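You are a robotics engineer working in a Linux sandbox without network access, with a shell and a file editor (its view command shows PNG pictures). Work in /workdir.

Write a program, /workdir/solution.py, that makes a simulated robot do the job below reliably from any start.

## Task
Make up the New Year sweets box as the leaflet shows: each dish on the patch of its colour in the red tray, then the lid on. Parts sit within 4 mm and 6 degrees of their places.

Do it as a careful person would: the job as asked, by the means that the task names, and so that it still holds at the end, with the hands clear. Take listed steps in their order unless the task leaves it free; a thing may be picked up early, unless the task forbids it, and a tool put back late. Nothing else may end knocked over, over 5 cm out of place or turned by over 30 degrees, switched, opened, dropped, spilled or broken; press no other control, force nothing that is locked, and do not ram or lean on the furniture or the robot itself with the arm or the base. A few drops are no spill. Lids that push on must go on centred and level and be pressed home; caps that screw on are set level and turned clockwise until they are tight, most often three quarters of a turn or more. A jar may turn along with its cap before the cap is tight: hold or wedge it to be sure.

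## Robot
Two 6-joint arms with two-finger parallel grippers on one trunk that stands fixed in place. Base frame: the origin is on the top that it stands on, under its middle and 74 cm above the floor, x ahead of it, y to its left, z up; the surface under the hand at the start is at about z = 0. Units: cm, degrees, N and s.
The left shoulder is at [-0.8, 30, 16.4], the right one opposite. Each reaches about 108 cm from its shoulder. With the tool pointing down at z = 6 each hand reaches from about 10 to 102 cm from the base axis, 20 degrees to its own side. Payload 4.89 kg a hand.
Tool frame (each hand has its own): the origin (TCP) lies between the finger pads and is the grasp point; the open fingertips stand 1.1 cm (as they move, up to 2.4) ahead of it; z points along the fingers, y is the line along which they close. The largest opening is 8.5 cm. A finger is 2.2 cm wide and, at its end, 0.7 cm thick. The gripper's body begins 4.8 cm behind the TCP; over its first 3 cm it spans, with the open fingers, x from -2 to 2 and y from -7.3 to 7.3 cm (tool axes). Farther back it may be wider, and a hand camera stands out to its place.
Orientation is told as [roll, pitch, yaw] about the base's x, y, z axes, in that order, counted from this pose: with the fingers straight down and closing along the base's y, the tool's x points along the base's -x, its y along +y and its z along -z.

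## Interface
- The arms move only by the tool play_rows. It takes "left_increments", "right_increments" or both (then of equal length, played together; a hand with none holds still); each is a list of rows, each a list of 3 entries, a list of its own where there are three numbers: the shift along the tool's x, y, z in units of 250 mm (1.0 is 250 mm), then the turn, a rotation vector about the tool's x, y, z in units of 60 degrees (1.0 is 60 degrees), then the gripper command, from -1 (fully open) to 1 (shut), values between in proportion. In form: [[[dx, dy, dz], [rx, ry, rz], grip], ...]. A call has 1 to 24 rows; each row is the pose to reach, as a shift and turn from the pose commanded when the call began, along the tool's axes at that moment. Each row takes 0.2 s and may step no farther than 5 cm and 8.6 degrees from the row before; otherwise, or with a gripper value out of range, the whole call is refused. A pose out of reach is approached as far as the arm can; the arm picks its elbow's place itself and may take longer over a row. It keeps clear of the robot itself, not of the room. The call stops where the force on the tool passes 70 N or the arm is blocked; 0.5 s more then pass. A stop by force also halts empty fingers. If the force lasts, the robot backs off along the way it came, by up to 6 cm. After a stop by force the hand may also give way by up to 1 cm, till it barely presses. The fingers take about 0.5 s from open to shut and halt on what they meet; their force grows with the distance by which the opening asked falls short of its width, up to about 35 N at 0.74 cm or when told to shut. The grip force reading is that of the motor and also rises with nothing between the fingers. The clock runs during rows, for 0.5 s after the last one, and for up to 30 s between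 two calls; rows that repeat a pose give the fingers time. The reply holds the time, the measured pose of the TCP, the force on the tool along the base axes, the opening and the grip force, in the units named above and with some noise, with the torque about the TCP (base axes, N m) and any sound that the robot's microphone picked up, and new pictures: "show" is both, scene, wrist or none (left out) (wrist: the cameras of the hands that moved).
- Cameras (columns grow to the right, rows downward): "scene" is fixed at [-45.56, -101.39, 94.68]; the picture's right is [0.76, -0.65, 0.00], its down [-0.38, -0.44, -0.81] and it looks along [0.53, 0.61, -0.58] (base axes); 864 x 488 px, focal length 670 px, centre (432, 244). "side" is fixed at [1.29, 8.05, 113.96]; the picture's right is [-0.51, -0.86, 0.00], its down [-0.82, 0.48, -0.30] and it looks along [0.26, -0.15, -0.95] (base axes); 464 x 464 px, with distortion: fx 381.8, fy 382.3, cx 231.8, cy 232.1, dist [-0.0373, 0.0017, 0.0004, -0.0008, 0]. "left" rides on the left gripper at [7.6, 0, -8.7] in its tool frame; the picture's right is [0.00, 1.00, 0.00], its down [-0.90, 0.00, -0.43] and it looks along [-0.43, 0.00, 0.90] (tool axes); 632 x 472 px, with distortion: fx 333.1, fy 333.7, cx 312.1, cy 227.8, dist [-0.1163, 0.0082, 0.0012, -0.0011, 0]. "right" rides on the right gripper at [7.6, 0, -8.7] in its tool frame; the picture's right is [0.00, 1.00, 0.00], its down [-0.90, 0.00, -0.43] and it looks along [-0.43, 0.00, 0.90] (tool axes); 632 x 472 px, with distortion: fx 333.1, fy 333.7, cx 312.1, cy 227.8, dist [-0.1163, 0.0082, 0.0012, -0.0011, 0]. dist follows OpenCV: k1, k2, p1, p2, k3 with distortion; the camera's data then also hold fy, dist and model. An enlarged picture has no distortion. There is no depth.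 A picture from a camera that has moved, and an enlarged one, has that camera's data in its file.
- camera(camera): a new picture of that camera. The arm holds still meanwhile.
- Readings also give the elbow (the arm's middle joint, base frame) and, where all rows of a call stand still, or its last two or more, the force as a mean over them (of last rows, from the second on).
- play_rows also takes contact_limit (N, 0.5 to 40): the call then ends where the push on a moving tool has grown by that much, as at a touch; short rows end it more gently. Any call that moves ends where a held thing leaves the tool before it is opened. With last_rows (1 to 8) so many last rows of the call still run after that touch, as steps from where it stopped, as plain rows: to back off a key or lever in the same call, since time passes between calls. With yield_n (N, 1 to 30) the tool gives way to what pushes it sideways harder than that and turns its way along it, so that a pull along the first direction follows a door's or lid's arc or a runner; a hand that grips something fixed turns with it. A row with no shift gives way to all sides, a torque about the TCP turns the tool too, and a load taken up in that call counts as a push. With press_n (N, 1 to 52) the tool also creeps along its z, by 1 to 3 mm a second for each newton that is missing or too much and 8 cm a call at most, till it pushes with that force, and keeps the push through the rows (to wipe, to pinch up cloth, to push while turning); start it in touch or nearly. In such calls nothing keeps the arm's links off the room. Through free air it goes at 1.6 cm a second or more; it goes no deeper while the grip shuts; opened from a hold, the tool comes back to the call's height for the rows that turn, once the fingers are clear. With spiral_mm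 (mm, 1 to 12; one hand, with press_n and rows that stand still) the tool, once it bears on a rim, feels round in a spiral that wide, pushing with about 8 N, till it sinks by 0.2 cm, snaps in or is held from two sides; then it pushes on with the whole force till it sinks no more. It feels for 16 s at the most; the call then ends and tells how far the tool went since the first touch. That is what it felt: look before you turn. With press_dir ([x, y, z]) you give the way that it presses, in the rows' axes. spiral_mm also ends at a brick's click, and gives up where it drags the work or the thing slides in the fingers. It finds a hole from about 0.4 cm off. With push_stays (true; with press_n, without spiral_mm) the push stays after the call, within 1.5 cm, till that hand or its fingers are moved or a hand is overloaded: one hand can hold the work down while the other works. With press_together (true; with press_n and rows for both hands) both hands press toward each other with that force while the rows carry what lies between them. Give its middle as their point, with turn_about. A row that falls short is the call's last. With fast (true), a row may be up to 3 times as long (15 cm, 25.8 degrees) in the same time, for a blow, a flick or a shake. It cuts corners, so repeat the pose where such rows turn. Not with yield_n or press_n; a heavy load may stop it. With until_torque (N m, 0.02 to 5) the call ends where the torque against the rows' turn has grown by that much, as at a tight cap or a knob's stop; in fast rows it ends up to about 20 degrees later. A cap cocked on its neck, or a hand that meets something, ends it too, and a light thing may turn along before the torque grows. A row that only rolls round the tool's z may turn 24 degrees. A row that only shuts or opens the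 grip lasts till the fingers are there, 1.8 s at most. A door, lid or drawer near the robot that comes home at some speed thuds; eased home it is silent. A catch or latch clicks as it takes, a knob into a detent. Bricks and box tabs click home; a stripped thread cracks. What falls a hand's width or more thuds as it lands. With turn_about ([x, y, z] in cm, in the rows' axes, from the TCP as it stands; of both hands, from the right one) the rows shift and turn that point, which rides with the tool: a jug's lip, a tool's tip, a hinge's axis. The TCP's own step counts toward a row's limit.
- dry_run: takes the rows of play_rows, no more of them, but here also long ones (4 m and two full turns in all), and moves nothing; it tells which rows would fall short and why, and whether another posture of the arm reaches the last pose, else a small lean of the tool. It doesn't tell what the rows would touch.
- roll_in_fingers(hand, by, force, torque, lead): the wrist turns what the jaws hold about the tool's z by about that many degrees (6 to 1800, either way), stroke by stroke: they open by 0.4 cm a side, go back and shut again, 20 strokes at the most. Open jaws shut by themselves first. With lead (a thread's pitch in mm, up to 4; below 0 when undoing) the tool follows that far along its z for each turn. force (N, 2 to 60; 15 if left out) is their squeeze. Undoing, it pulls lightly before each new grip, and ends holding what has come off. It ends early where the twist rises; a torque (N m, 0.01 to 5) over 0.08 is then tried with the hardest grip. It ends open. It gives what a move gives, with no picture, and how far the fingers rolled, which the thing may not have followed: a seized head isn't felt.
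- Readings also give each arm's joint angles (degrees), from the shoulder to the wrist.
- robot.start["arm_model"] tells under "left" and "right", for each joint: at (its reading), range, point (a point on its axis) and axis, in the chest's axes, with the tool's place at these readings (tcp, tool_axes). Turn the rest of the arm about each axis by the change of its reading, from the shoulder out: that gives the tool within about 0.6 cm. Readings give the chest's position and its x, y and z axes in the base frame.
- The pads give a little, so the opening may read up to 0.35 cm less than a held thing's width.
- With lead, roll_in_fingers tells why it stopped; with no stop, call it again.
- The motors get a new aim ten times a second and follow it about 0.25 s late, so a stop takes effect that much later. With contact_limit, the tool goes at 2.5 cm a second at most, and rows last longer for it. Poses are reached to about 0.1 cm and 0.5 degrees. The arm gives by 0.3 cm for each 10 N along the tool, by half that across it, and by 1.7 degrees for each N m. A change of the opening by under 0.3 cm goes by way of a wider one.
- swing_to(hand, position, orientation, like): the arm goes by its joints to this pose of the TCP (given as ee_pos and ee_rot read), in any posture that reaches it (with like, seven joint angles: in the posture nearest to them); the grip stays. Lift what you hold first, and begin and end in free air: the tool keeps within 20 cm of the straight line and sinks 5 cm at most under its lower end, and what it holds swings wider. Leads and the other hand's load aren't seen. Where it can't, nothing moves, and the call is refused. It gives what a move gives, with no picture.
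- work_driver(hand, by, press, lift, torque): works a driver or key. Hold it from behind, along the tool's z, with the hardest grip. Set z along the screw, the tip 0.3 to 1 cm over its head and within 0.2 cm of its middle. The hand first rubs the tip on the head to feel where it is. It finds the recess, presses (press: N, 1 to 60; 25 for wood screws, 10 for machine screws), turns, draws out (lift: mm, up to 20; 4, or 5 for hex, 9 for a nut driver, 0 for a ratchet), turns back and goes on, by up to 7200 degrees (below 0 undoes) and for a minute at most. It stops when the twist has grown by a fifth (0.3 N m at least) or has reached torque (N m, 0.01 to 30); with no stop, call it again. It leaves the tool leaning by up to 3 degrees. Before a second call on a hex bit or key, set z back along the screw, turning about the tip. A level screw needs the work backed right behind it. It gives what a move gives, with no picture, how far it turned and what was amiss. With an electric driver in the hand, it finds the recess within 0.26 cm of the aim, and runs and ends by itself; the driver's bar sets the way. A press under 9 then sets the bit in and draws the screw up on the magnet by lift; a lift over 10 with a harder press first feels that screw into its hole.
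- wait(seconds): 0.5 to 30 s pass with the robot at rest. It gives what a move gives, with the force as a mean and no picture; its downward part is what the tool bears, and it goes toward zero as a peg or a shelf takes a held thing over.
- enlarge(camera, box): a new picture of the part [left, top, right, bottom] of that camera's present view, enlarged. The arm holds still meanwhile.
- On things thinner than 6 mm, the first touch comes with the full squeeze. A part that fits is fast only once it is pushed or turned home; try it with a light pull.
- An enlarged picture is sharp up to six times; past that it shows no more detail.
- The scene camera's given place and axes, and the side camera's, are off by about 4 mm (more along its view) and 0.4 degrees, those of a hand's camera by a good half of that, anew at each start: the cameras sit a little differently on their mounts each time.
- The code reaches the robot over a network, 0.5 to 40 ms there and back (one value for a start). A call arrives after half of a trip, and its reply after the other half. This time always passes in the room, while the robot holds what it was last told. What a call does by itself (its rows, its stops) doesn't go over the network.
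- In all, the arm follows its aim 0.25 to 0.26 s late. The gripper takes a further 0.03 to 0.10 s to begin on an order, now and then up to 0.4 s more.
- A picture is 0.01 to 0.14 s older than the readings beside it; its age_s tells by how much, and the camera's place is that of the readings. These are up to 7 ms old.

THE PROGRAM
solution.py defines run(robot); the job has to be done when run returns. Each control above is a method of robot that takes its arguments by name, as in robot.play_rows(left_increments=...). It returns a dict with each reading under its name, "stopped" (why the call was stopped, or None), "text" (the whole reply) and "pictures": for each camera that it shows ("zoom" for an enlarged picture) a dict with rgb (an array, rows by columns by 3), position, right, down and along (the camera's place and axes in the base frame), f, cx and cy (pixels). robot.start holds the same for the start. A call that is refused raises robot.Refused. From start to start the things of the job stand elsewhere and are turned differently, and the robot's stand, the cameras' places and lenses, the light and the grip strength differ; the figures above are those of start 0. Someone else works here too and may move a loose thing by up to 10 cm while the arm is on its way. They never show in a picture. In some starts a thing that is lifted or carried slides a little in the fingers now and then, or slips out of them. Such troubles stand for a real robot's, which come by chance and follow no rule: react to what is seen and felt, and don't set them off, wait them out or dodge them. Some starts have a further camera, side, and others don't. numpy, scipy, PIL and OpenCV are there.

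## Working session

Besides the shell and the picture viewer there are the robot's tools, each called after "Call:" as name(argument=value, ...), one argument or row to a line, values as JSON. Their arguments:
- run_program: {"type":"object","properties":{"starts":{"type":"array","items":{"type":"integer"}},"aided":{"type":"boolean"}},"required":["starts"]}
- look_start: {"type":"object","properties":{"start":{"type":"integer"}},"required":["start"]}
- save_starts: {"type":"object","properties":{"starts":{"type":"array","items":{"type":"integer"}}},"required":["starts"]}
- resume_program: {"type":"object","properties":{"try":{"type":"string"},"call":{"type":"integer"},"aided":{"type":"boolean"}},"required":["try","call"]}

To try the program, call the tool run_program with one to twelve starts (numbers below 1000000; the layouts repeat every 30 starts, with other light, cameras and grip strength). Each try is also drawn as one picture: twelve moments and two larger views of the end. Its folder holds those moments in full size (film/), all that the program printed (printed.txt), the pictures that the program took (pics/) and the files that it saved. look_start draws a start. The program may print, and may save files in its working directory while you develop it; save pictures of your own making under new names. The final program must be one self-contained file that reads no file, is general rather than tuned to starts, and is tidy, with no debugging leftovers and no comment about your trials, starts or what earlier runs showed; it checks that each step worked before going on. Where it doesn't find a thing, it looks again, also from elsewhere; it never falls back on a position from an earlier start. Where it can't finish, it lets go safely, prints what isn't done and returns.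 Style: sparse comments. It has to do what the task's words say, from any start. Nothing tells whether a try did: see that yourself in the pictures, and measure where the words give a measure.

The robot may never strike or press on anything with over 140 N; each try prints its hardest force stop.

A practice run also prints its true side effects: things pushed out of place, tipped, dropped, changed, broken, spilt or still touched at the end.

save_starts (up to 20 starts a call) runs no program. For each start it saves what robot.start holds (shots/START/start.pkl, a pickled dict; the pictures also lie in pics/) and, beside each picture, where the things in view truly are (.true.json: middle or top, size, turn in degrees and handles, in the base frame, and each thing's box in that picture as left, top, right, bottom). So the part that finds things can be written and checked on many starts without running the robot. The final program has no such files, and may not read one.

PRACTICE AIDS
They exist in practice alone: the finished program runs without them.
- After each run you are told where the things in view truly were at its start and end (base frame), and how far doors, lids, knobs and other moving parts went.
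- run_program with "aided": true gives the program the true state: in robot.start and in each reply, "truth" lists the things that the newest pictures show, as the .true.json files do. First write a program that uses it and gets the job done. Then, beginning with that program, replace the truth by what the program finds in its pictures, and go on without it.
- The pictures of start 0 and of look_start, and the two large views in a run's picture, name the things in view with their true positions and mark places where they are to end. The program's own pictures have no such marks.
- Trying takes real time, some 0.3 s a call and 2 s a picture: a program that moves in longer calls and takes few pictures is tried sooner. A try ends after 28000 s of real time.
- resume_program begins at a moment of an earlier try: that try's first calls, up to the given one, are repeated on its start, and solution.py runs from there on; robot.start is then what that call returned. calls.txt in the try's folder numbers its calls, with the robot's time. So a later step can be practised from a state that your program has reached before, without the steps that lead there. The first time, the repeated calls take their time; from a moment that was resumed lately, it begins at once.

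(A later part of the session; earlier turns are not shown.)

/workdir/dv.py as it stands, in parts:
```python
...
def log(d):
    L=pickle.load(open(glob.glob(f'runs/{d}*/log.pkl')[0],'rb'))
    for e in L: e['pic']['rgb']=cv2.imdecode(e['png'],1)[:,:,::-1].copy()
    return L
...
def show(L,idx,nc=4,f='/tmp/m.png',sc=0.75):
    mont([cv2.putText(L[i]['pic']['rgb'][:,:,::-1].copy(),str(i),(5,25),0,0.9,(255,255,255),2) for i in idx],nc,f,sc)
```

```bash
cd /workdir && cat src/3_motion.py
```

```text
# ---------------------------------------------------------------- clearance

UPPER_ARM, FOREARM, SIDE_OFFSET, WRIST_LINK, WRIST_TO_TCP = 42.5, 39.2, 13.4, 10.0, 24.2


def hand_balls(gap):
    """Balls (x, y, z, radius) that cover the hand and its camera, in the tool frame."""
    y, tip = gap / 2, tip_reach(gap)
    finger = np.array([(-0.6, y + 0.35, tip - 0.45, 0.5), (0.6, y + 0.35, tip - 0.45, 0.5),
                       (0, y + 0.5, tip - 2.1, 1.15), (0, y + 1.0, tip - 4.0, 1.5),
                       (0, 3.3 + gap / 4, -5.8, 2.0)])
    body = [(0, 0, -7.5, 3.2), (0, 0, -11, 4), (0, 0, -15, 4), (0, 0, -19.5, 4.3),
            (7.6, 0, -9.6, 2.4), (5, 0, -13, 2)]
    return np.vstack([finger, finger * [1, -1, 1, 1], body])


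def part_balls(name, pose):
    heights = (0.3, 2.0, 3.5)
    points = np.vstack([outline(name, z, step=1.5, inward=0.3)[0] for z in heights])
    return np.c_[apply(pose, points), np.full(len(points), 0.3)]


def to_solid(*outside):
    """Distance to a body, from the distances to its faces."""
    outside = np.array(outside)
    return np.linalg.norm(np.maximum(outside, 0), axis=0) + np.minimum(outside.max(0), 0)


def to_thing(name, pose, points):
    x, y, z = np.moveaxis(apply(np.linalg.inv(pose), points), -1, 0)
    r = np.hypot(x, y)
    if name in PETALS:
        x = x + PETAL_MID
        r = np.hypot(x, y)
        side = np.abs(y) * np.cos(HALF_CELL) - x * np.sin(HALF_CELL) + PETAL_INSET
        return to_solid(np.maximum(PETAL_IN - r, side), r - PETAL_OUT, z - DISH_H)
    if name == "centre":
        return to_solid(r - CENTRE_R, z - DISH_H)
    if name == "lid":
        return np.minimum(to_solid(r - LID_R, z - LID_H), to_solid(r - 3.0, z - KNOB_Z))
    if name == "tray":
        return to_solid(r - TRAY_R, z - WALL_Z)
    if name == "corner":
        return np.minimum(-x, -y) + 1.5
    face = (CARD_SLOPE * z - x) / np.hypot(1, CARD_SLOPE)
    return to_solid(np.abs(y) - CARD_W / 2, np.maximum(face, z - CARD_H), x - CARD_D) - 1.0


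def to_mast(points):
    """Distance to the camera mast that stands on the base frame's origin."""
    x, y, z = np.moveaxis(points, -1, 0)
    plate = to_solid(np.abs(x + 1.7) - 9.5, np.abs(y) - 3.0, np.abs(z - 9.5) - 1.7)
    foot = to_solid(np.hypot(x, y) - 4.8, z - 8.0)
    pole = to_segment(points, np.array([0, 0, 10.0]), np.array([-20, 0, 90.0])) - 4.5
    return np.minimum.reduce([plate, foot, pole]) - 0.5


class Links:
    """Where an arm's links are, elbow up, for a stack of tool poses."""

    def __init__(self, arm, poses):
        shoulder, axis = arm.shoulder, poses[:, :3, 2]
        self.wrist = poses[:, :3, 3] - WRIST_TO_TCP * axis
        v = self.wrist - shoulder
        radius = np.maximum(np.hypot(v[:, 0], v[:, 1]), SIDE_OFFSET)
        heading = np.arctan2(v[:, 1], v[:, 0]) + arm.side * np.arcsin(SIDE_OFFSET / radius)
        ahead = np.stack([np.cos(heading), np.sin(heading), 0 * heading], 1)
        inward = arm.side * np.cross(ahead, [0, 0, 1])
        link = arm.side * np.cross(inward, axis)
        link /= np.linalg.norm(link, axis=1, keepdims=True)
        v = v - WRIST_LINK * link
        along = (v * ahead).sum(1)
        self.span = np.hypot(along, v[:, 2])
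        bend = (UPPER_ARM ** 2 + self.span ** 2 - FOREARM ** 2) / (2 * UPPER_ARM * self.span)
        rise = (np.arctan2(v[:, 2], along) + np.arccos(np.clip(bend, -1, 1)))[:, None]
        elbow = shoulder + UPPER_ARM * (np.cos(rise) * ahead + np.sin(rise) * [0, 0, 1])
        knee = self.wrist - WRIST_LINK * link
        self.forearm = elbow, knee - SIDE_OFFSET * inward
        self.housing = shoulder + 0 * inward, shoulder + 15.8 * inward
        self.upper_arm = shoulder + 13.8 * inward, elbow + 13.8 * inward
        joints = [self.wrist, knee, knee - 7 * inward, self.forearm[1], elbow, elbow + 7 * inward,
                  self.upper_arm[1]]
        tubes = [a + t * (b - a) for a, b in (self.forearm, self.upper_arm) for t in np.arange(1, 6) / 6]
        self.balls = np.stack(joints + tubes, 1)
        self.radii = np.r_[np.full(len(joints), 5.8), np.full(len(tubes), 5.0)]
        self.heading = np.degrees(heading)
        front = -poses[:, :3, 0]
        self.spin = np.degrees(np.arctan2((np.cross(front, link) * axis).sum(1), (front * link).sum(1)))


# ---------------------------------------------------------------- arms

class Arm:
    def __init__(self, robot, readings, name):
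        self.robot, self.readings, self.name = robot, readings, name
        self.side = 1 if name == "left" else -1
        first_joint = robot.start["arm_model"][name]["point"][0]
        self.shoulder = np.add(readings["chest position"], first_joint)
        self.rest = shift(30, 16 * self.side, 56) @ DOWN
        self.opening = FULL_GAP
        self.mount = np.zeros(6)
        self.calibrated = False
        self.other = None
        self.holds = None
        self.held_at = None

    @property
    def pose(self):
        position, angles = self.readings[self.name + "_ee_pos"], self.readings[self.name + "_ee_rot"]
        return shift(*position) @ turn("xyz", angles) @ DOWN

    @property
    def gap(self):
        return self.readings[self.name + "_finger_gap"]

    def extent(self):
        """How far ahead and to the left the room is known to be free, as the arm is there."""
        joints = np.vstack([Links(self, self.pose[None]).balls[0], self.shoulder + [0, 3, 0]])
        return joints[:, :2].max(0) + 5.2

    def look(self):
        picture = self.robot.camera(camera=self.name)["pictures"][self.name]
        return View(picture, self.pose, self.gap, self.mount)

    def rows(self, poses):
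        back = np.linalg.inv(self.pose)
        grip = 1 - 2 * self.opening / FULL_GAP
        rows, last = [], np.zeros(3)
        for step in back @ np.array(poses):
            short = Rotation.from_matrix(step[:3, :3]).as_rotvec(degrees=True)
            last = short * (1 - 360 / np.linalg.norm(short)) if np.linalg.norm(short - last) > 180 else short
            rows.append([(step[:3, 3] / 25).tolist(), (last / 60).tolist(), grip])
        return {self.name + "_increments": rows}

    def play(self, poses, **options):
        """Runs the poses; tells why the call stopped, if it did."""
        reply = self.robot.play_rows(**self.rows(poses), **options)
        self.readings.update(reply)
        return reply["stopped"]

    def grip(self, opening):
        if abs(opening - self.opening) > 0.01:
            self.opening = opening
            self.play([self.pose] * 2)

    def between(self, start, goal, fractions):
        """Poses on the straight way, turning the way that the last joint allows."""
        fractions = np.asarray(fractions, float)
        ends = np.array([start, goal])
        axes = np.cross([0, 0, -1], ends[:, :3, 2])
        sines = np.maximum(np.linalg.norm(axes, axis=1, keepdims=True), 1e-9)
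        leans = axes / sines * np.arcsin(np.minimum(sines, 1))
        upright = Rotation.from_rotvec(-leans).as_matrix() @ ends[:, :3, :3]
        yaws = np.degrees(np.arctan2(-upright[:, 1, 0], -upright[:, 0, 0]))
        links = Links(self, ends)
        rough = links.heading + links.spin
        yaws = rough + wrap(yaws - rough)

        def mix(pair):
            return pair[0] + np.multiply.outer(fractions, pair[1] - pair[0])

        rotations = Rotation.from_rotvec(mix(leans)) * Rotation.from_euler("z", mix(yaws), degrees=True)
        poses = np.tile(np.eye(4), (len(fractions), 1, 1))
        poses[:, :3, :3] = rotations.as_matrix() @ DOWN[:3, :3]
        poses[:, :3, 3] = mix(ends[:, :3, 3])
        return poses

    def effort(self, start, goal):
        """Length of a leg, in rows at a calm pace."""
        poses = self.between(start, goal, np.linspace(0, 1, 4))
        angle = sum(apart(a, b)[1] for a, b in zip(poses, poses[1:]))
        return max(apart(start, goal)[0] / 2.8, angle / 5.0)

    def sample(self, stops, density):
        legs = [self.between(a, b, np.linspace(0, 1, 2 + int(density * self.effort(a, b)))[1:])
                for a, b in zip(stops, stops[1:])]
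        return np.concatenate(legs)

    def glide(self, goal, least=3, **options):
        """Goes straight to the goal, easing in and out; tells why it stopped, if it did."""
        start = self.pose
        effort = self.effort(start, goal)
        calls = int(effort / 23) + 1
        t = np.linspace(0, 1, max(least, int(effort / calls) + 1) + 1)[1:]
        for call in range(calls):
            poses = self.between(start, goal, (call + t * t * (3 - 2 * t)) / calls)
            stopped = self.play(poses, **options)
            if stopped:
                return stopped
            if apart(self.pose, poses[-1])[0] > 0.8:
                return "out of reach"
        return None

    def move(self, goal, least=3, **options):
        stopped = self.glide(goal, least, **options)
        if stopped:
            raise Failed(f"the {self.name} arm stopped: {stopped}")

    def settle(self, goal, within):
        """Goes to the goal and corrects what is left over."""
        self.move(goal)
        for _ in range(2):
            if apart(self.pose, goal)[0] > within:
                self.move(shift(*(goal - self.pose)[:3, 3]) @ self.pose)

    def feel(self, goal, limit):
        """Goes slowly to the goal; tells whether something was touched on the way."""
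        start = self.pose
        count = int(np.clip(apart(start, goal)[0] / 0.3, 3, 24))
        return bool(self.play(self.between(start, goal, np.linspace(0, 1, count + 1)[1:]), contact_limit=limit))

    def press(self, force, step=(0, 0, 0)):
        """Presses downward and, if a step is given, slides on by it."""
        start = self.pose
        t = np.r_[0, 0, 0, np.linspace(0, 1, int(np.clip(np.linalg.norm(step) * 2, 2, 20))), 1]
        poses = [shift(*np.multiply(step, k * k * (3 - 2 * k))) @ start for k in t]
        self.play(poses, press_n=force, press_dir=(-start[2, :3]).tolist())

    def reaches(self, stops):
        poses = self.sample([self.pose] + list(stops), 0.2)
        if len(poses) > 24:
            poses = poses[np.linspace(0, len(poses) - 1, 24).round().astype(int)]
        try:
            return "fall short" not in self.robot.dry_run(**self.rows(poses))["text"]
        except self.robot.Refused:
            return False

    def clearance(self, poses, things, gap=None, load=None, other=None):
        """Room to spare at each pose, towards the things, the robot and the joints' ends."""
        poses = np.asarray(poses)
        links = Links(self, poses)
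        hand = hand_balls(self.gap if gap is None else gap)
        balls = hand if load is None else np.vstack([hand, load])
        points = np.einsum("nij,kj->nki", poses[:, :3, :3], balls[:, :3]) + poses[:, None, :3, 3]
        own = [to_segment(points, self.shoulder * [1, 1, 0], self.shoulder + [0, 0, 2]) - 7.6,
               to_segment(points, *(end[:, None] for end in links.housing)) - 6.4,
               to_segment(points, *(end[:, None] for end in links.upper_arm)) - 6.4]
        own = np.min(own, axis=0) - balls[:, 3] - np.where(np.arange(len(balls)) < len(hand), 2.4, 0.3)

        points = np.concatenate([points, links.balls], 1)
        radii = np.r_[balls[:, 3], links.radii]
        other = (self.other.rest if other is None else other)[None]
        parked = Links(self.other, other)
        column = self.other.shoulder[None] * [1, 1, 0], self.other.shoulder[None] + [0, 0, 2]
        hanging = parked.wrist, other[:, :3, 3]
        room = [to_mast(points)] + [to_thing(name, pose, points) for name, pose in things.items()]
        room += [to_segment(points, a[0], b[0]) - 9.0
                 for a, b in (column, parked.housing, parked.upper_arm, parked.forearm, hanging)]
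        room = np.min(room, axis=0) - radii
        joints = [(links.span - 15.8) * 0.7, 80.5 - links.span, (171 - np.abs(links.spin)) / 4]
        return np.min([own.min(1), room.min(1)] + joints, axis=0)

    def routes(self, goal, things, level, load=None):
        """Clear ways to the goal, the short and low ones first: up, across, down."""
        def room(poses):
            return self.clearance(poses, things, load=load, other=self.other.pose).min()

        start = self.pose
        need = min(0.6, room([start]) - 0.15, room([goal]) - 0.15)
        spots = [np.array([x, y]) for x in (16, 24, 32, 40) for y in range(-48, 49, 8)]
        spots.sort(key=lambda p: np.linalg.norm(p - start[:2, 3]) + np.linalg.norm(p - goal[:2, 3]))
        for z in (level, level + 4, level + 12, 36) if room([goal]) > -0.3 else ():
            first, last = at_height(start, max(z, start[2, 3])), at_height(goal, max(z, goal[2, 3]))
            turns = self.between(first, last, [0.5, 0, 1])
            vias = [[shift(*(p - T[:2, 3])) @ T] for p in spots[:20] for T in turns]
            for via in [[]] + vias:
                stops = [start, first] + via + [last, goal]
                if room(stops) >= need and room(self.sample(stops, 1.5)) >= need:
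                    yield [b for a, b in zip(stops, stops[1:]) if max(apart(a, b)) > 0.05]

    def travel(self, goal, things, level=12.0, load=None, then=()):
        """Goes to the goal if it and the poses after it are in reach; tells whether it went."""
        for stops in itertools.islice(self.routes(goal, things, level, load), 4):
            if self.reaches((stops or [goal]) + list(then)):
                for stop in stops:
                    self.move(stop)
                return True
        return False
```

```bash
cd /workdir && cat src/4_job.py; cat src/dev.py
```

```text
# ---------------------------------------------------------------- the job

FIXTURES = ("corner", "leaflet", "tray")
HOVER = 7.5
ROOM = 0.35


def width_of(name):
    return 5.6 if name in PETALS else 2 * (CENTRE_R if name == "centre" else KNOB_R)


def approach_gap(name):
    return width_of(name) + (2.4 if name == "lid" else 1.6)


def grips_of(name):
    """Tool poses, in a part's frame, that take hold of it."""
    if name in PETALS:
        return [shift(0.05, 0, 3.87) @ turn("z", yaw) @ DOWN for yaw in (90, -90)]
    height = 4.7 if name == "centre" else 7.6
    return [shift(z=height) @ turn("z", yaw) @ DOWN for yaw in range(0, 360, 15)]


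def attitudes(leans):
    """Tool orientations and how far each is from the plain upright one."""
    poses, costs = [], []
    for lean in leans:
        for towards in np.radians(range(0, 360, 30) if lean else [0]):
            tipped = twist([0, 0, 0, -lean * np.sin(towards), lean * np.cos(towards), 0])
            for yaw in range(-150, 180, 30):
                poses.append(tipped @ turn("z", yaw) @ DOWN)
                costs.append(lean + abs(yaw) / 5)
    return np.array(poses), np.array(costs)


def lowest_tip(attitude):
    """The point of the shut fingers that touches down first, in the tool frame."""
    corners = np.array([(x, y, tip_reach(0)) for x in (-1.0, 1.0) for y in (-0.6, 0.6)])
    heights = apply(attitude, corners)[:, 2]
    return corners[heights < heights.min() + 0.1].mean(0)


class Job:
    def __init__(self, robot):
        readings = dict(robot.start)
        self.arms = [Arm(robot, readings, name) for name in ("left", "right")]
        self.arms[0].other, self.arms[1].other = self.arms[1], self.arms[0]
        self.things = {"corner": shift(*np.max([arm.extent() for arm in self.arms], axis=0))}
        self.done = []

    def without(self, name):
        return {key: pose for key, pose in self.things.items() if key != name}

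    def seat(self, name, like):
        """Where a part belongs; a round one keeps the turn that it has."""
        tray = self.things["tray"] @ shift(z=FLOOR_Z)
        if name in PETALS:
            return tray @ turn("z", CELLS[name]) @ shift(PETAL_MID)
        return shift(*tray[:3, 3]) @ turn("z", yaw_of(like))

    def seated(self, name):
        pose = self.things[name]
        seat = self.seat(name, pose)
        aside, above = np.linalg.norm(pose[:2, 3] - seat[:2, 3]), abs(pose[2, 3] - seat[2, 3])
        return aside < 0.3 and above < 0.25 and apart(pose, seat)[1] < 4.0

    # ------------------------------------------------------------ getting about

    def park(self, arm):
        if apart(arm.pose, arm.rest)[0] > 2 and not arm.travel(arm.rest, self.things, level=18.0):
            raise Failed(f"the {arm.name} arm finds no way back")

    def go(self, arm, goal, level=12.0, then=()):
        """Takes the hand and its load to the goal, if there is a way."""
        self.park(arm.other)
        load = part_balls(arm.holds, arm.held_at) if arm.holds else None
        return arm.travel(goal, self.without(arm.holds), level, load, then)

    # ------------------------------------------------------------ looking

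    def note(self, arm, names=ORDER):
        """Takes a picture and brings the things that it shows up to date; returns their names."""
        view = arm.look()
        seen = []
        for name in names:
            pose = find(name, view, self.things)
            if pose is not None:
                self.things[name] = pose
                seen.append(name)
        return seen

    def survey(self, wanted):
        """Looks over the table until the wanted things have been seen."""
        rounds = ([(38, 31, 34, 0, 0), (34, 12, 34, 0, 0), (26, 12, 32, 30, 0), (36, 33, 32, 35, 0)],
                  [(44, 40, 34, 0, 20), (50, 26, 36, 0, 0), (20, 12, 32, 30, 40), (32, 24, 32, 30, -40)])
        missing = set(wanted)
        for stations in rounds:
            for arm in self.arms:
                for x, y, z, pitch, yaw in stations:
                    goal = shift(x, y * arm.side, z) @ turn("yz", (pitch, yaw * arm.side)) @ DOWN
                    if missing and self.go(arm, goal, level=32.0):
                        missing -= set(self.note(arm, FIXTURES + ORDER))
        if missing:
            raise Failed("could not find: " + ", ".join(sorted(missing)))

    def viewpoints(self, arm, name, distance, leans=(0, 15, 30, 45)):
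        """Tool poses with a clear sight of the thing, the plainest first."""
        poses, costs = attitudes(leans)
        ray = CAMERA_AT + np.outer(np.linspace(0.2, 1, 9) * distance, CAMERA_RAY)
        target = self.things[name][:3, 3] + [0, 0, 2.0]
        poses = shift(*target) @ poses @ shift(*-ray[-1])
        sight = np.c_[ray, np.linspace(1, 4.5, 9)][:-2]
        room = arm.clearance(poses, self.without(name), load=sight)
        return [poses[i] for i in np.argsort(costs) if room[i] > 0.8]

    def nearer_first(self, name):
        return self.arms if self.things[name][1, 3] > 0 else self.arms[::-1]

    def inspect(self, name):
        """Has a close look at a thing; searches the table if it has gone."""
        for searched in (False, True):
            if searched or name not in self.things:
                self.things.pop(name, None)
                self.survey([name])
            arm = self.nearer_first(name)[0]
            for distance in (24, 34):
                if any(self.go(arm, goal) for goal in self.viewpoints(arm, name, distance)[:6]):
                    if name in self.note(arm):
                        return
        raise Failed(f"no good view of the {name} part")

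    def calibrate(self, arm):
        """Finds how the hand's camera sits, and where the tray is, from several sides."""
        views = []
        for distance, yaw in ((36, 0), (22, -70), (22, 0), (22, 70)):
            aim = CAMERA_AT + distance * CAMERA_RAY
            goal = shift(*self.things["tray"][:3, 3]) @ turn("z", yaw * arm.side) @ DOWN @ shift(*-aim)
            if self.go(arm, goal):
                views.append(arm.look())
        arm.mount, self.things["tray"] = fit_mount(views, self.things["tray"])
        arm.calibrated = True

    # ------------------------------------------------------------ planning

    def grip_room(self, arm, name, pose):
        """For each grip on a part lying so: the room where it is taken and where it is set down."""
        grips, others = np.array(grips_of(name)), self.without(name)
        taken, seat = pose @ grips, self.seat(name, pose) @ grips
        room = [arm.clearance(shift(z=z) @ taken, others, approach_gap(name)) for z in (0, 3, HOVER)]
        loose = {key: at for key, at in others.items() if key not in self.done and key != "tray"}
        room += [arm.clearance(shift(z=z) @ seat, loose, width_of(name) + 0.8) for z in (0, HOVER)]
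        return np.min(room, axis=0)

    def grip_plans(self, name):
        plans = []
        pose = self.things[name]
        for rank, arm in enumerate(self.nearer_first(name)):
            for grip, room in zip(grips_of(name), self.grip_room(arm, name, pose)):
                turned = sum(abs(yaw_of(T @ grip @ DOWN)) for T in (pose, self.seat(name, pose)))
                if room > ROOM:
                    plans.append((turned / 180 + rank - min(room, 2.0), arm, grip))
        return [plan[1:] for plan in sorted(plans, key=lambda plan: plan[0])]

    def slide_goals(self, name):
        """Shifts over the free table after which the part can be gripped, the best first."""
        pose, others = self.things[name], self.without(name)
        edge = part_balls(name, pose)[:, :3]

        def free(step):
            points = edge + step
            room = [to_thing(key, at, points) for key, at in others.items()] + [to_mast(points)]
            room += [np.linalg.norm((points - a.shoulder)[:, :2], axis=1) - 7.8 for a in self.arms]
            return np.min(room) - 0.3

        goals, need = [], min(1.0, free(0) - 0.1)
        for heading in np.radians(range(0, 360, 15)):
            direction = np.array([np.cos(heading), np.sin(heading), 0])
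            for length in range(2, 26, 2):
                x, y, _ = pose[:3, 3] + length * direction
                room = free(length * direction)
                if room < need or x < min(8, pose[0, 3]) or x > 56 or abs(y) > max(46, abs(pose[1, 3])):
                    break
                arm = self.arms[int(y < 0)]
                room = min(room, self.grip_room(arm, name, shift(*length * direction) @ pose).max())
                if room > ROOM + 0.5 and length > 3:
                    goals.append((length / 4 - min(room, 2.5), length * direction))
                    if room > 2.5:
                        break
        return [step for _, step in sorted(goals, key=lambda goal: goal[0])]

    def slide_plans(self, name):
        """Ways to draw a dish along by its top: the hand, its pose at the touch, the shift."""
        others = self.without(name)
        top = self.things[name] @ shift(0.3 * (name in PETALS), 0, DISH_H)
        poses, costs = attitudes((0, 15, 25, 35, 45, 55))
        poses = np.array([shift(*top[:3, 3]) @ T @ shift(*-lowest_tip(T)) for T in poses])
        steps = self.slide_goals(name)[:8]
        for arm in self.nearer_first(name):
            ends = [arm.clearance(T, others, 0.0) for T in (poses, poses @ shift(z=-HOVER))]
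            for step in steps:
                along = [arm.clearance(shift(*step * t) @ poses, others, 0.0) for t in (0.3, 0.6, 1)]
                room = np.min(ends + along, axis=0)
                for i in np.argsort(costs / 20 - np.minimum(room, 1.5) * 2)[:2]:
                    if room[i] > 0:
                        yield arm, poses[i], step

    # ------------------------------------------------------------ handling

    def confirm(self, arm, name, within):
        """Looks again; returns the part's pose if it is still about where it was."""
        before = self.things[name]
        if name not in self.note(arm):
            self.inspect(name)
            raise Failed(f"the {name} part was not where it had been seen")
        if name not in PETALS:
            self.things[name] = turned_like(self.things[name], before)
        distance, angle = apart(before, self.things[name])
        if distance > within or angle > 8 * within:
            raise Failed(f"the {name} part has moved")
        return self.things[name]

    def slide(self, name):
        """Draws a dish that cannot be gripped to where it can."""
        for arm, touch, step in itertools.islice(self.slide_plans(name), 12):
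            arm.grip(0.0)
            if self.go(arm, touch @ shift(z=-HOVER), then=[touch, shift(*step) @ touch]):
                break
        else:
            raise Failed(f"no way to get at the {name} part")
        before = self.things[name][:3, 3]
        touch = shift(*(self.confirm(arm, name, 1.2)[:3, 3] - before)) @ touch
        arm.move(shift(z=1.0) @ touch)
        try:
            if not arm.feel(shift(z=-0.7) @ touch, 2.5) or abs(arm.pose[2, 3] - touch[2, 3]) > 0.6:
                raise Failed(f"the top of the {name} part was not felt")
            arm.press(4.0, step)
            self.things[name] = shift(*step) @ self.things[name]
        finally:
            arm.glide(shift(z=1.0) @ arm.pose)
            arm.glide(arm.pose @ shift(z=-HOVER))
        if name not in self.note(arm):
            self.inspect(name)

    def pick(self, name):
        """Lifts the part; returns the arm that holds it, or None if no grip is to be had."""
        for arm, grip in self.grip_plans(name)[:6]:
            if not arm.calibrated:
                self.calibrate(arm)
            arm.grip(approach_gap(name))
            taken = self.things[name] @ grip
            if self.go(arm, shift(z=HOVER) @ taken, then=[taken]):
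                break
        else:
            return None
        taken = self.confirm(arm, name, 1.5) @ grip
        above = (KNOB_Z if name == "lid" else DISH_H) + 0.6 + tip_reach(arm.gap) - grip[2, 3]
        arm.move(taken @ shift(z=-above))
        try:
            taken = self.confirm(arm, name, 0.6) @ grip
            if arm.clearance([taken], self.without(name))[0] < 0:
                raise Failed(f"no room for the fingers at the {name} part")
            arm.settle(taken @ shift(z=-above), 0.15)
            if arm.feel(taken, 3.0) or apart(arm.pose, taken)[0] > 0.4:
                raise Failed(f"the fingers did not get round the {name} part")
            arm.grip(0.0)
            if abs(arm.gap - width_of(name)) > 0.45:
                raise Failed(f"the fingers did not close on the {name} part")
        except Failed:
            self.let_go(arm, name)
            raise
        arm.holds, arm.held_at = name, np.linalg.inv(grip)
        arm.move(shift(z=1.2) @ arm.pose)
        self.feel_and_see(arm)
        return arm

    def feel_and_see(self, arm):
        """Checks that the part is still held, and measures how."""
        name = arm.holds
        if abs(arm.gap - width_of(name)) > 0.6:
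            raise Failed(f"the {name} part has slipped from the fingers")
        pose = fit_held(name, arm.look(), arm.pose @ arm.held_at)
        if pose is None:
            raise Failed(f"the {name} part is not seen in the fingers")
        arm.held_at = np.linalg.inv(arm.pose) @ pose

    def let_go(self, arm, name):
        arm.grip(min(FULL_GAP, max(arm.gap, width_of(name)) + 0.8))
        arm.holds = None
        arm.glide(arm.pose @ shift(z=-HOVER))

    def place(self, arm, name):
        seat = self.seat(name, arm.pose @ arm.held_at)

        def tool_at(height):
            return shift(z=height) @ seat @ np.linalg.inv(arm.held_at)

        above = tool_at(DISH_H + 0.9)
        if not self.go(arm, above, level=above[2, 3], then=[tool_at(0)]):
            raise Failed(f"no way to the tray with the {name} part")
        self.feel_and_see(arm)
        arm.settle(tool_at(DISH_H + 0.6), 0.1)
        lowest = DISH_H + tip_reach(arm.gap) + FLOOR_Z + 0.08 - tool_at(0)[2, 3] if name == "centre" else -0.4
        for attempt in range(3):
            if not arm.feel(tool_at(WALL_Z - FLOOR_Z + 0.4), 3.0):
                self.feel_and_see(arm)
                arm.settle(tool_at(WALL_Z - FLOOR_Z + 0.4), 0.06)
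                arm.feel(tool_at(lowest), 3.0)
            if arm.pose[2, 3] - tool_at(max(lowest, 0))[2, 3] < 0.25:
                break
            arm.move(shift(z=1.0) @ arm.pose)
            self.feel_and_see(arm)
            arm.settle(tool_at(arm.pose[2, 3] - tool_at(0)[2, 3]), 0.06)
        else:
            raise Failed(f"the {name} part does not go down into its place")
        if name == "lid":
            arm.press(10.0)
        self.things[name] = seat
        self.let_go(arm, name)
        if name not in self.note(arm):
            self.inspect(name)

    def put_down(self, arm):
        """Sets down what the hand still holds, on the nearest free spot of the table."""
        name = arm.holds
        if arm.gap > 1.0:
            pose = arm.pose @ arm.held_at
            level = shift(*pose[:2, 3]) @ turn("z", yaw_of(pose))
            steps = sorted(itertools.product(range(-24, 25, 3), repeat=2), key=np.linalg.norm)
            spots = [shift(*step) @ level for step in steps]
            spots = [T @ np.linalg.inv(arm.held_at) for T in spots if 16 < T[0, 3] < 50 and abs(T[1, 3]) < 40]
            room = arm.clearance(spots, self.without(name), load=part_balls(name, arm.held_at))
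            free = [spot for spot, space in zip(spots, room) if space > 1.0]
            any(self.go(arm, shift(z=1.0) @ spot, level=spot[2, 3] + 5.3) for spot in free[:6])
            arm.feel(shift(z=-0.5 - (arm.pose @ arm.held_at)[2, 3]) @ arm.pose, 3.0)
        self.things[name] = at_height(arm.pose @ arm.held_at, 0)
        self.let_go(arm, name)
        self.inspect(name)

    def fit_part(self, name):
        for attempt in range(12):
            try:
                if name not in self.things:
                    self.inspect(name)
                if self.seated(name):
                    return True
                arm = self.pick(name)
                if arm:
                    self.place(arm, name)
                else:
                    self.slide(name)
            except Failed as trouble:
                print(trouble)
                for arm in self.arms:
                    if arm.holds:
                        self.put_down(arm)
        return False

    def work(self):
        for arm in self.arms:
            arm.move(at_height(arm.pose, max(35.0, arm.pose[2, 3])))
        self.survey(FIXTURES + ORDER)
        for name in ORDER:
            if not self.fit_part(name):
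                return
            self.done.append(name)


def run(robot):
    job = Job(robot)
    try:
        job.work()
        for arm in job.arms:
            job.park(arm)
    except (Failed, robot.Refused) as trouble:
        print(trouble)
    left = [name for name in ORDER if name not in job.done]
    print("Not done: " + ", ".join(left) if left else "The sweets box is made up.")

import pickle as _pk, time as _tm, traceback as _tb
_LOG=[]; _TAG=['']
def _look(self):
    r=self.robot.camera(camera=self.name); p=r['pictures'][self.name]
    v=View(p,self.pose,self.gap,self.mount); v.truth=r.get('truth')
    st=[f.name for f in _tb.extract_stack()[:-1]]
    q={k:x for k,x in p.items() if k!='rgb'}
    _LOG.append(dict(pic=q,png=cv2.imencode('.png',p['rgb'][:,:,::-1])[1],arm=self.name,pose=self.pose,gap=self.gap,mount=self.mount.copy(),truth=v.truth,stack=st[-4:],holds=self.holds,held_at=self.held_at,part=_TAG[0],things=dict(_JOB[0].things),done=list(_JOB[0].done),t=self.readings['time_s']))
    print(f'  [{len(_LOG)-1}] t={self.readings["time_s"]:.0f} look',self.name,'/'.join(st[-3:]),np.round(self.pose[:3,3],1),'gap',self.gap)
    return v
Arm.look=_look
_play=Arm.play
def _p(self,poses,**o):
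    s=_play(self,poses,**o)
    e=apart(self.pose,poses[-1])
    snd=[l for l in self.readings['text'].split('\n') if 'sound' in l.lower() or 'heard' in l.lower()]
    if s or e[0]>0.4 or snd or 'press_n' in o: print('    play',self.name,'to',np.round(poses[-1][:3,3],2),'at',np.round(self.pose[:3,3],2),list(o),'F',self.readings[self.name+'_contact_force'],'gap',self.gap,(s or '')[:110],snd)
    return s
Arm.play=_p
_reach=Arm.reaches
def _r(self,stops):
    ok=_reach(self,stops)
    if not ok: print('    dry_run no',self.name,[np.round(s[:3,3],1).tolist() for s in stops])
    return ok
Arm.reaches=_r
_JOB=[None]
def _wrap(n):
    f=getattr(Job,n)
    def g(self,*a,**k):
        _JOB[0]=self
        if n=='fit_part': _TAG[0]=a[0]
        print(n,[getattr(x,'name',x) for x in a],'t=%.0f'%self.arms[0].readings['time_s'])
        return f(self,*a,**k)
    setattr(Job,n,g)
for _n in ('survey','inspect','calibrate','slide','pick','place','put_down','fit_part'): _wrap(_n)
_run=run
def run(robot):
    t0=_tm.time()
    try: _run(robot)
    finally:
        _pk.dump(_LOG,open('log.pkl','wb')); print('real %.0f s cpu %.0f s looks %d'%(_tm.time()-t0,_tm.process_time(),len(_LOG)))
```

```bash
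cd /workdir && cat dv.py vz.py ev.sh offline.py offline2.py lay2.py; ls; ls runs
```

```text
import pickle,glob,cv2,numpy as np
def log(d):
    L=pickle.load(open(glob.glob(f'runs/{d}*/log.pkl')[0],'rb'))
    for e in L: e['pic']['rgb']=cv2.imdecode(e['png'],1)[:,:,::-1].copy()
    return L
def mont(ims,nc,f='/tmp/m.png',sc=1):
    ims=[cv2.resize(i,None,fx=sc,fy=sc,interpolation=cv2.INTER_AREA) for i in ims]
    while len(ims)%nc: ims.append(ims[0]*0)
    cv2.imwrite(f,np.vstack([np.hstack(ims[i:i+nc]) for i in range(0,len(ims),nc)]))
def show(L,idx,nc=4,f='/tmp/m.png',sc=0.75):
    mont([cv2.putText(L[i]['pic']['rgb'][:,:,::-1].copy(),str(i),(5,25),0,0.9,(255,255,255),2) for i in idx],nc,f,sc)
from dv import *
import time
exec(open('src/1_common.py').read())
_s=open('src/stub_vision.py').read(); exec(_s[:_s.index('class View')])
exec(compile(open('src/2_vision.py').read(),'src/2_vision.py','exec'))
exec(compile(open('src/3_motion.py').read(),'src/3_motion.py','exec'))
np.set_printoptions(precision=2,suppress=True,linewidth=200)
def view(e,mount=None): return View(e['pic'],e['pose'],e['gap'],e['mount'] if mount is None else mount)
def bgr(v): return np.clip(v.rgb[:,:,::-1],0,255).astype(np.uint8).copy()
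LOGS=['013_start0','013_start8','013_start6','013_start19','013_start1','013_start26']
def anytrue(L,name):
    for e in L:
        T,_=true_pose(name,e['truth'])
        if T is not None: return T
def mounts(L):
    V={}
    for e in L:
        if 'calibrate' in e['stack'] and not e['done']: V.setdefault(e['arm'],[]).append(view(e))
    return fit_mounts(V,anytrue(L,'tray'))[0] if V else {}
def inview(v,T,z=3.8,r=3):
    p=v.project(apply(T,circle(r,z,12)[0])); return sample(v.clear,p[None])[0].mean()
def draw(im,v,n,P,col):
    for g in edges(n,apply(np.linalg.inv(P),v.eye)):
        for p in v.project(apply(P,g[0])): cv2.circle(im,(int(p[0]*8),int(p[1]*8)),9,col,-1,cv2.LINE_AA,3)
def panel(v,n,c,r,poses,label,like=None):
    im=bgr(v); p=v.project(np.array([c]))[0]; h=r*v.scale(np.array(c)); k=360/(2*h)
    A=np.array([[k,0,180-k*p[0]],[0,k,180-k*p[1]]]); im=cv2.warpAffine(np.clip(im*1.25,0,255).astype(np.uint8),A,(360,360),flags=cv2.INTER_CUBIC)
    lk=cv2.warpAffine((v.like(like or colour_of(n))*255).astype(np.uint8),A,(360,360)); lk=cv2.cvtColor(lk,cv2.COLOR_GRAY2BGR)
    for P,col in poses:
        for g in edges(n,apply(np.linalg.inv(P),v.eye)):
            for q in v.project(apply(P,g[0])):
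                q=A@np.r_[q,1]
                for x in (im,lk): cv2.circle(x,(int(q[0]*8),int(q[1]*8)),12,col,-1,cv2.LINE_AA,3)
    cv2.putText(im,label,(3,16),0,0.5,(255,255,255),1,cv2.LINE_AA)
    return np.hstack([im,lk])
_LC={}
def LM(d):
    if d not in _LC: L=log(d); _LC[d]=L,mounts(L)
    return _LC[d]
#!/bin/bash
grep -v -e '^  \[' -e 'held .* [01]$' -e 'changed by as much' -e '^fit_part' "$1"/printed.txt | cut -c1-${2:-200}
import os,sys,pickle,time,json,glob
src=''.join(open('src/'+f).read() for f in ('1_common.py','stub_vision.py','3_motion.py','4_job.py'))
exec(src)
if os.environ.get('PARK'): PARK=np.array(eval(os.environ['PARK']))
from lay2 import L
class R:
    class Refused(Exception): pass
for s in (map(int,sys.argv[1:]) if sys.argv[1:] else range(30)):
    r=R(); r.start=pickle.load(open(f'shots/{s}/start.pkl','rb'))
    j=Job(r); rd=j.arms[0].readings
    for a in j.arms: rd[a.name+'_ee_pos']=a.rest[:3,3]; rd[a.name+'_ee_rot']=[0,0,0]
    for n in TRUE_NAME:
        T,_=true_pose(n,list(L[s].values()))
        j.things[n]=T if T is not None else shift(32,2 if s!=20 else -3) if s!=17 else shift(32,12)
    j.things['corner']=shift(74,j.things['tray'][1,3]+60); out=[]
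    for n in ORDER:
        t0=time.time(); pl=j.grip_plans(n)
        if pl: out.append(f'{n[:3]}:{pl[0][0].name[0]}{j.grip_room(pl[0][0],n,j.things[n]).max():.1f}')
        else:
            p=next(j.slide_plans(n),None) if not os.environ.get('Q') else None
            out.append(f'{n[:3]}:'+(f'SLIDE({p[0].name[0]} lean{tilt_of(p[1]):.0f} {np.round(p[2][:2],0)} {time.time()-t0:.1f}s)' if p else 'NONE!!!'))
        j.things[n]=j.seat(n,j.things[n]); j.done.append(n)
    print(s,' '.join(out))
import os,sys,pickle,time
exec(''.join(open('src/'+f).read() for f in ('1_common.py','stub_vision.py','3_motion.py','4_job.py')))
from lay2 import L
class R:
    class Refused(Exception): pass
def job(s):
    r=R(); r.start=pickle.load(open(f'shots/{s}/start.pkl','rb'))
    j=Job(r); rd=j.arms[0].readings
    for a in j.arms: rd[a.name+'_ee_pos']=a.rest[:3,3]; rd[a.name+'_ee_rot']=[0,0,0]
    for n in TRUE_NAME:
        T,_=true_pose(n,list(L[s].values()))
        j.things[n]=T if T is not None else shift(32,2 if s!=20 else -3) if s!=17 else shift(32,12)
    j.things['corner']=shift(74,j.things['tray'][1,3]+60)
    return j
if __name__=='__main__':
  for s in (map(int,sys.argv[1:]) if sys.argv[1:] else range(30)):
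    j=job(s); out=[]
    for n in ORDER:
        t0=time.time(); pl=j.grip_plans(n)
        if pl:
            a,g=pl[0]; ok=next(a.routes(shift(z=HOVER)@j.things[n]@g,j.things,12),None)
            out.append(f'{n[:3]}:{a.name[0]}{len(ok) if ok else "NOROUTE"}')
        else:
            r=''
            for a,T,st in itertools.islice(j.slide_plans(n),4):
                a.readings[a.name+'_finger_gap']=0
                ok=next(a.routes(T@shift(z=-HOVER),j.things,12),None); r+=f'{a.name[0]}{tilt_of(T):.0f}:{len(ok) if ok else "X"} '
                if ok: break
            out.append(f'{n[:3]}:SLIDE({r}{time.time()-t0:.1f}s)')
        j.things[n]=j.seat(n,j.things[n]); j.done.append(n)
    print(s,' '.join(out))
import pickle,json,glob,numpy as np
L={}
for s in range(30):
    th={}
    for f in glob.glob(f'shots/{s}/pics/*.true.json'):
        for t in json.load(open(f))['things']: th[t['name']]=t
    L[s]=th
if __name__=='__main__':
  for s,th in L.items():
    for n,t in th.items():
        if 'dish' not in n: continue
        p=np.array(t['centre'][:2]); sg=np.sign(p[1])
        v=p-[6,42*sg]; d=np.linalg.norm(v); far=np.linalg.norm(p-[6,-42*sg])
        psi=((t['yaw']-np.degrees(np.arctan2(v[1],v[0])))*sg+90)%180-90
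        if d<23.5 or np.linalg.norm(p)<16: print(s,n[:6],p,t['yaw'],'near %.1f far %.1f psi %.0f mast %.1f'%(d,far,psi,np.linalg.norm(p)))
  gaps=[]
  for s,th in L.items():
    ds=[(n,np.array(t['centre'][:2])) for n,t in th.items() if 'dish' in n]
    gaps.append(min((round(float(np.linalg.norm(a[1]-b[1])),1),s,a[0][:5],b[0][:5]) for i,a in enumerate(ds) for b in ds[:i]))
  print(sorted(gaps)[:8])
__pycache__
base.py
base2.py
dv.py
e1.py
e2.py
e3.py
e4.py
e5.py
ev.sh
kin.py
lay.py
lay2.py
m1.py
m2.py
m3.py
m4.py
m5.py
m6.py
mk.sh
mkstub.sh
mont.py
offline.py
offline2.py
pics
probe.sh
runs
shots
solution.py
src
start0
stat1.py
t1.py
t10.py
t11.py
t12.py
t13.py
t14.py
t2.py
t3.py
t4.py
t5.py
t6.py
t7.py
t8.py
t9.py
ut.py
vz.py
002_start1
004_start3
005_start3
006_start3
007_start3
008_start3
009_start3
010_start8
011_start0
011_start8
012_start0
012_start8
013_start0
013_start1
013_start19
013_start26
013_start6
013_start8
014_start1
```

```bash
cd /workdir && cat t14.py; cat src/stub_vision.py; ./ev.sh runs/013_start6 | head -150
```

```text
from vz import *
import sys
for d in sys.argv[1:]:
    L=log(d); V={}
    for e in L:
        if 'calibrate' in e['stack'] and len(e['done'])<3: V.setdefault(e['arm'],[]).append(view(e))
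    M=fit_mounts(V,anytrue(L,'tray'))[0]
    for i,e in enumerate(L):
        n=e['part']
        if not n or 'note' not in e['stack'] or e['arm'] not in M: continue
        v=view(e,M[e['arm']]); T,t=true_pose(n,e['truth']); t0=time.time()
        th=dict(e['things']); th[n]=upright(n,th[n],th)
        P,fm,m=find(n,v,th,True)
        if P is None: print(d[9:],i,n,'NONE %.1f %.1f'%(fm,m),t['centre'],t['tilt'],'%.1fs'%(time.time()-t0)); continue
        c=P@[-0.085*(n in PETALS),0,3.6 if n=='lid' else 1.9,1]; er=c[:3]-t['centre']; dy=wrap(yaw_of(P)-t['yaw'])*(n in PETALS)
        if abs(er).max()>0.13 or abs(dy)>1.2 or tilt_of(P)>0.5 or t['tilt'] or m<2 or T[2,3]>0.3:
            F,_=refine(n,v,P,[1,1,.6,5,5,10*(n in PETALS)])
            print(d[9:],i,n,'merit %.1f %.1f'%(fm,m),'err',er,'yaw %.1f'%dy,'tilt %.1f/%d'%(tilt_of(P),t['tilt']),'z',t['centre'][2],'free %.2f %.1f'%(F[2,3]-P[2,3],tilt_of(F)),'%.1fs'%(time.time()-t0))

TRUE_NAME={'purple':'purple petal dish','yellow':'yellow petal dish','pink':'pink petal dish','blue':'blue petal dish','green':'green petal dish','centre':'round centre dish','lid':'gift tray lid','tray':'round gift tray','leaflet':'leaflet'}
def true_pose(name,truth):
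    t=[t for t in truth if t['name']==TRUE_NAME[name]]
    if not t: return None,None
    t=t[0]; x,y,z=t['centre']
    if name in PETALS: return shift(x,y,z-1.9)@turn('z',t['yaw'])@shift(0.085),t
    if name=='leaflet': return shift(x,y,0)@turn('z',t['yaw']+90)@shift(-CARD_D/2),t
    if name=='tray': return shift(x,y,0)@turn('z',t['yaw']+90),t
    return shift(x,y,z-t['size'][2]/2),t
class View:
    def __init__(s,picture,pose,gap,mount): s.truth=None; s.c=picture
    def proj(s,P):
        c=s.c; d=P-c['position']; z=d@c['along']
        return (c['cx']+c['f']*d@c['right']/z,c['cy']+c['f']*d@c['down']/z) if z>0 else (-1,-1)
def find(name,view,things):
    if name=='corner':
        T,t=true_pose('tray',view.truth); return None if T is None else shift(74,T[1,3]+60)
    T,t=true_pose(name,view.truth)
    if T is None: return None
    u,v=view.proj(np.array(t['centre'])+[0,0,1.9])
    if name!='leaflet' and not (30<u<600 and 25<v<(380 if 200<u<430 else 280)): return None
    return T
def fit_held(name,view,guess):
    T,t=true_pose(name,view.truth)
    print('   held',name,np.round((T-guess)[:3,3],2),t['tilt'])
    if name not in PETALS: T=turned_like(T,guess)
    return T if apart(T,guess)[0]<2.5 else None
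def fit_mount(views,tray): return np.zeros(6),tray
survey [('corner', 'leaflet', 'tray', 'purple', 'yellow', 'pink', 'blue', 'green', 'centre', 'lid')] t=2
pick ['purple'] t=24
calibrate ['right'] t=24
place ['right', 'purple'] t=51
pick ['yellow'] t=66
slide ['yellow'] t=66
    play left to [34.48 45.89  6.37] at [34.53 45.98  6.37] ['press_n', 'press_dir'] F [-0.3, 0.1, 4.0] gap 0.0  []
pick ['yellow'] t=90
calibrate ['left'] t=90
place ['left', 'yellow'] t=117
pick ['pink'] t=134
slide ['pink'] t=134
    play left to [11.5   1.59  7.44] at [11.21  1.29  7.48] [] F [1.0, -0.6, -0.2] gap 0.0  []
    play left to [14.48  4.39  6.44] at [14.52  4.36  6.45] ['press_n', 'press_dir'] F [-0.7, -1.1, 3.4] gap 0.0  []
pick ['pink'] t=148
place ['left', 'pink'] t=164
the pink part does not go down into its place
put_down ['left'] t=201
inspect ['pink'] t=209
pick ['pink'] t=218
place ['right', 'pink'] t=233
    play right to [38.02 12.08  9.23] at [38.21 12.48  9.63] [] F [-3.5, 4.7, 9.5] gap 0.36  []
the pink part has slipped from the fingers
put_down ['right'] t=236
    play right to [38.25 12.56 17.37] at [38.21 12.27 16.68] [] F [0.7, 0.0, -0.1] gap 6.42  []
inspect ['pink'] t=240
pick ['pink'] t=251
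    play left to [39.32 10.55 14.47] at [39.18 10.84 14.12] [] F [-0.4, 1.0, -0.8] gap 7.2  []
the fingers did not close on the pink part
pick ['pink'] t=264
    play left to [39.12 10.88  6.46] at [39.17 10.89  7.  ] [] F [-2.8, 2.3, 14.3] gap 6.09  []
    play left to [39.27 10.85 14.51] at [39.25 10.79 14.01] [] F [0.2, -0.5, 0.5] gap 6.87  []
the fingers did not close on the pink part
pick ['pink'] t=275
    play left to [39.33 11.1   6.52] at [39.19 11.13  6.9 ] [] F [-8.4, 4.2, 13.6] gap 6.45  []
    play left to [39.35 11.05 14.39] at [39.39 10.72 14.04] [] F [0.4, -0.3, -0.7] gap 7.24  []
the fingers did not close on the pink part
pick ['pink'] t=287
    play left to [39.21 10.81  6.47] at [39.15 10.94  6.91] [] F [-7.1, 5.4, 13.2] gap 6.32  []
    play left to [39.29 10.89 14.36] at [39.33 10.76 13.7 ] [] F [0.5, 0.3, -0.5] gap 7.13  []
the fingers did not close on the pink part
pick ['pink'] t=297
the fingers did not get round the pink part
pick ['pink'] t=306
    play left to [39.17 10.61 14.48] at [39.19 10.71 13.82] [] F [-0.5, -0.6, -0.1] gap 7.26  []
the fingers did not close on the pink part
pick ['pink'] t=317
the fingers did not get round the pink part
pick ['pink'] t=326
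the fingers did not get round the pink part
pick ['pink'] t=336
the fingers did not get round the pink part
Not done: pink, blue, green, centre, lid
real 449 s cpu 12 s looks 62
```

View /workdir/start0/pics/000_scene.png

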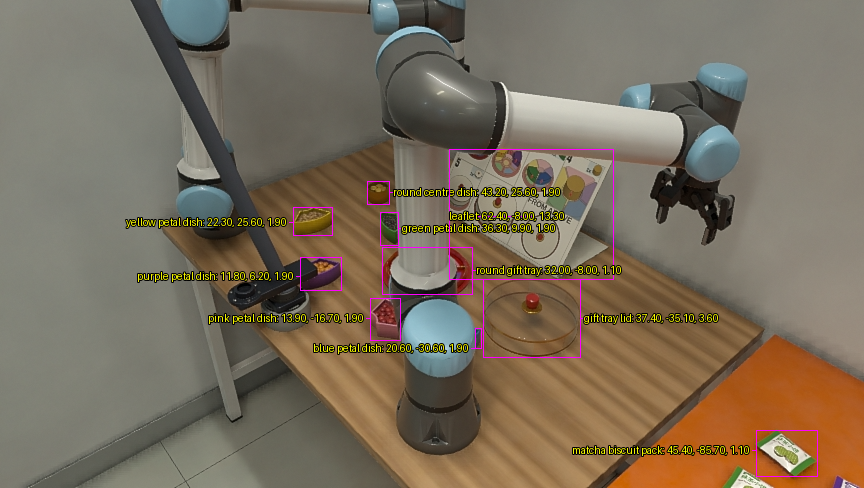

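```bash
cd /workdir && grep -n -e 'look' -e 'held' runs/013_start6/printed.txt | sed -n 20,60p | cut -c1-160; sed -n 1,12p runs/013_start6/calls.txt | cut -c1-200; ls runs/013_start6; python3 - <<'E'
from dv import *
L=log('013_start6')
show(L,[0,1,2,3,4,5,6,7],4,sc=0.7)
E
```

```text
31:  [16] t=90 look left g/slide/note [36.2 45.8 14.6] gap 0.0
34:  [17] t=93 look left pick/g/calibrate [32.4 12.2 26.3] gap 0.0
35:  [18] t=97 look left pick/g/calibrate [33.4  8.8 12.9] gap 0.0
36:  [19] t=101 look left pick/g/calibrate [35.2 12.  13. ] gap 0.0
37:  [20] t=104 look left pick/g/calibrate [33.  15.  12.9] gap 0.0
38:  [21] t=110 look left pick/confirm/note [35.1 46.1 11.5] gap 7.19
39:  [22] t=111 look left pick/confirm/note [35.1 46.   6. ] gap 7.19
40:  [23] t=117 look left g/pick/feel_and_see [35.  46.   4.9] gap 5.58
41:   held yellow [ 0.01 -0.02  0.03] 0
43:  [24] t=125 look left g/place/feel_and_see [33.9 17.7  9.1] gap 5.58
44:   held yellow [-0.02  0.03  0.04] 0
45:  [25] t=128 look left g/place/feel_and_see [34.  17.8  6.5] gap 5.58
46:   held yellow [0.01 0.02 0.01] 0
48:  [26] t=134 look left g/place/note [33.8 17.7 12. ] gap 6.41
52:  [27] t=140 look left slide/confirm/note [14.3  0.3 13.1] gap 0.0
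56:  [28] t=148 look left g/slide/note [17.2  2.8 14. ] gap 0.0
58:  [29] t=157 look left pick/confirm/note [14.3  4.4 11.4] gap 7.18
59:  [30] t=158 look left pick/confirm/note [14.1  4.6  5.8] gap 7.18
60:  [31] t=164 look left g/pick/feel_and_see [14.1  4.5  5.3] gap 5.59
61:   held pink [ 0.06 -0.07 -0.09] 0
63:  [32] t=168 look left g/place/feel_and_see [38.3 12.1  9.1] gap 5.59
64:   held pink [-0.06 -0.01 -0.03] 0
65:  [33] t=173 look left g/place/feel_and_see [38.1 12.2  6.6] gap 5.56
66:   held pink [-0.02  0.27 -0.41] 0
68:  [34] t=179 look left g/place/feel_and_see [38.1 11.9  7. ] gap 5.56
69:   held pink [-0.01 -0.04  0.04] 0
70:  [35] t=184 look left g/place/feel_and_see [38.2 11.9  7. ] gap 5.56
71:   held pink [ 0.03  0.   -0.01] 0
73:  [36] t=188 look left g/place/feel_and_see [38.  11.8  6.4] gap 5.56
74:   held pink [ 0.05 -0.05 -0.03] 0
75:  [37] t=191 look left g/place/feel_and_see [38. 12.  7.] gap 5.56
76:   held pink [-0.06  0.05  0.02] 0
78:  [38] t=198 look left g/place/feel_and_see [38.  11.7  6.9] gap 5.56
79:   held pink [-0.02 -0.03 -0.  ] 0
84:  [39] t=218 look right g/inspect/note [43.9 -0.1 16.9] gap 6.4
86:  [40] t=225 look right pick/confirm/note [41.3  0.1 11.4] gap 7.22
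87:  [41] t=226 look right pick/confirm/note [41.6  0.1  5.9] gap 7.22
88:  [42] t=233 look right g/pick/feel_and_see [41.2 -0.   5. ] gap 5.6
89:   held pink [ 0.04 -0.08 -0.06] 0
96:  [43] t=251 look left g/inspect/note [44.  10.7 15.7] gap 6.41
98:  [44] t=256 look left pick/confirm/note [39.3 10.7 14.3] gap 7.22
1 1.4 s play_rows
2 2.5 s play_rows
3 2.6 s dry_run
4 5.7 s play_rows
5 5.8 s dry_run
6 9.3 s play_rows
7 9.3 s camera
8 9.4 s dry_run
9 11.5 s play_rows
10 11.6 s camera
11 11.7 s dry_run
12 13.6 s play_rows
calls.txt
film
film.png
log.pkl
pics
printed.txt
solution.py
```

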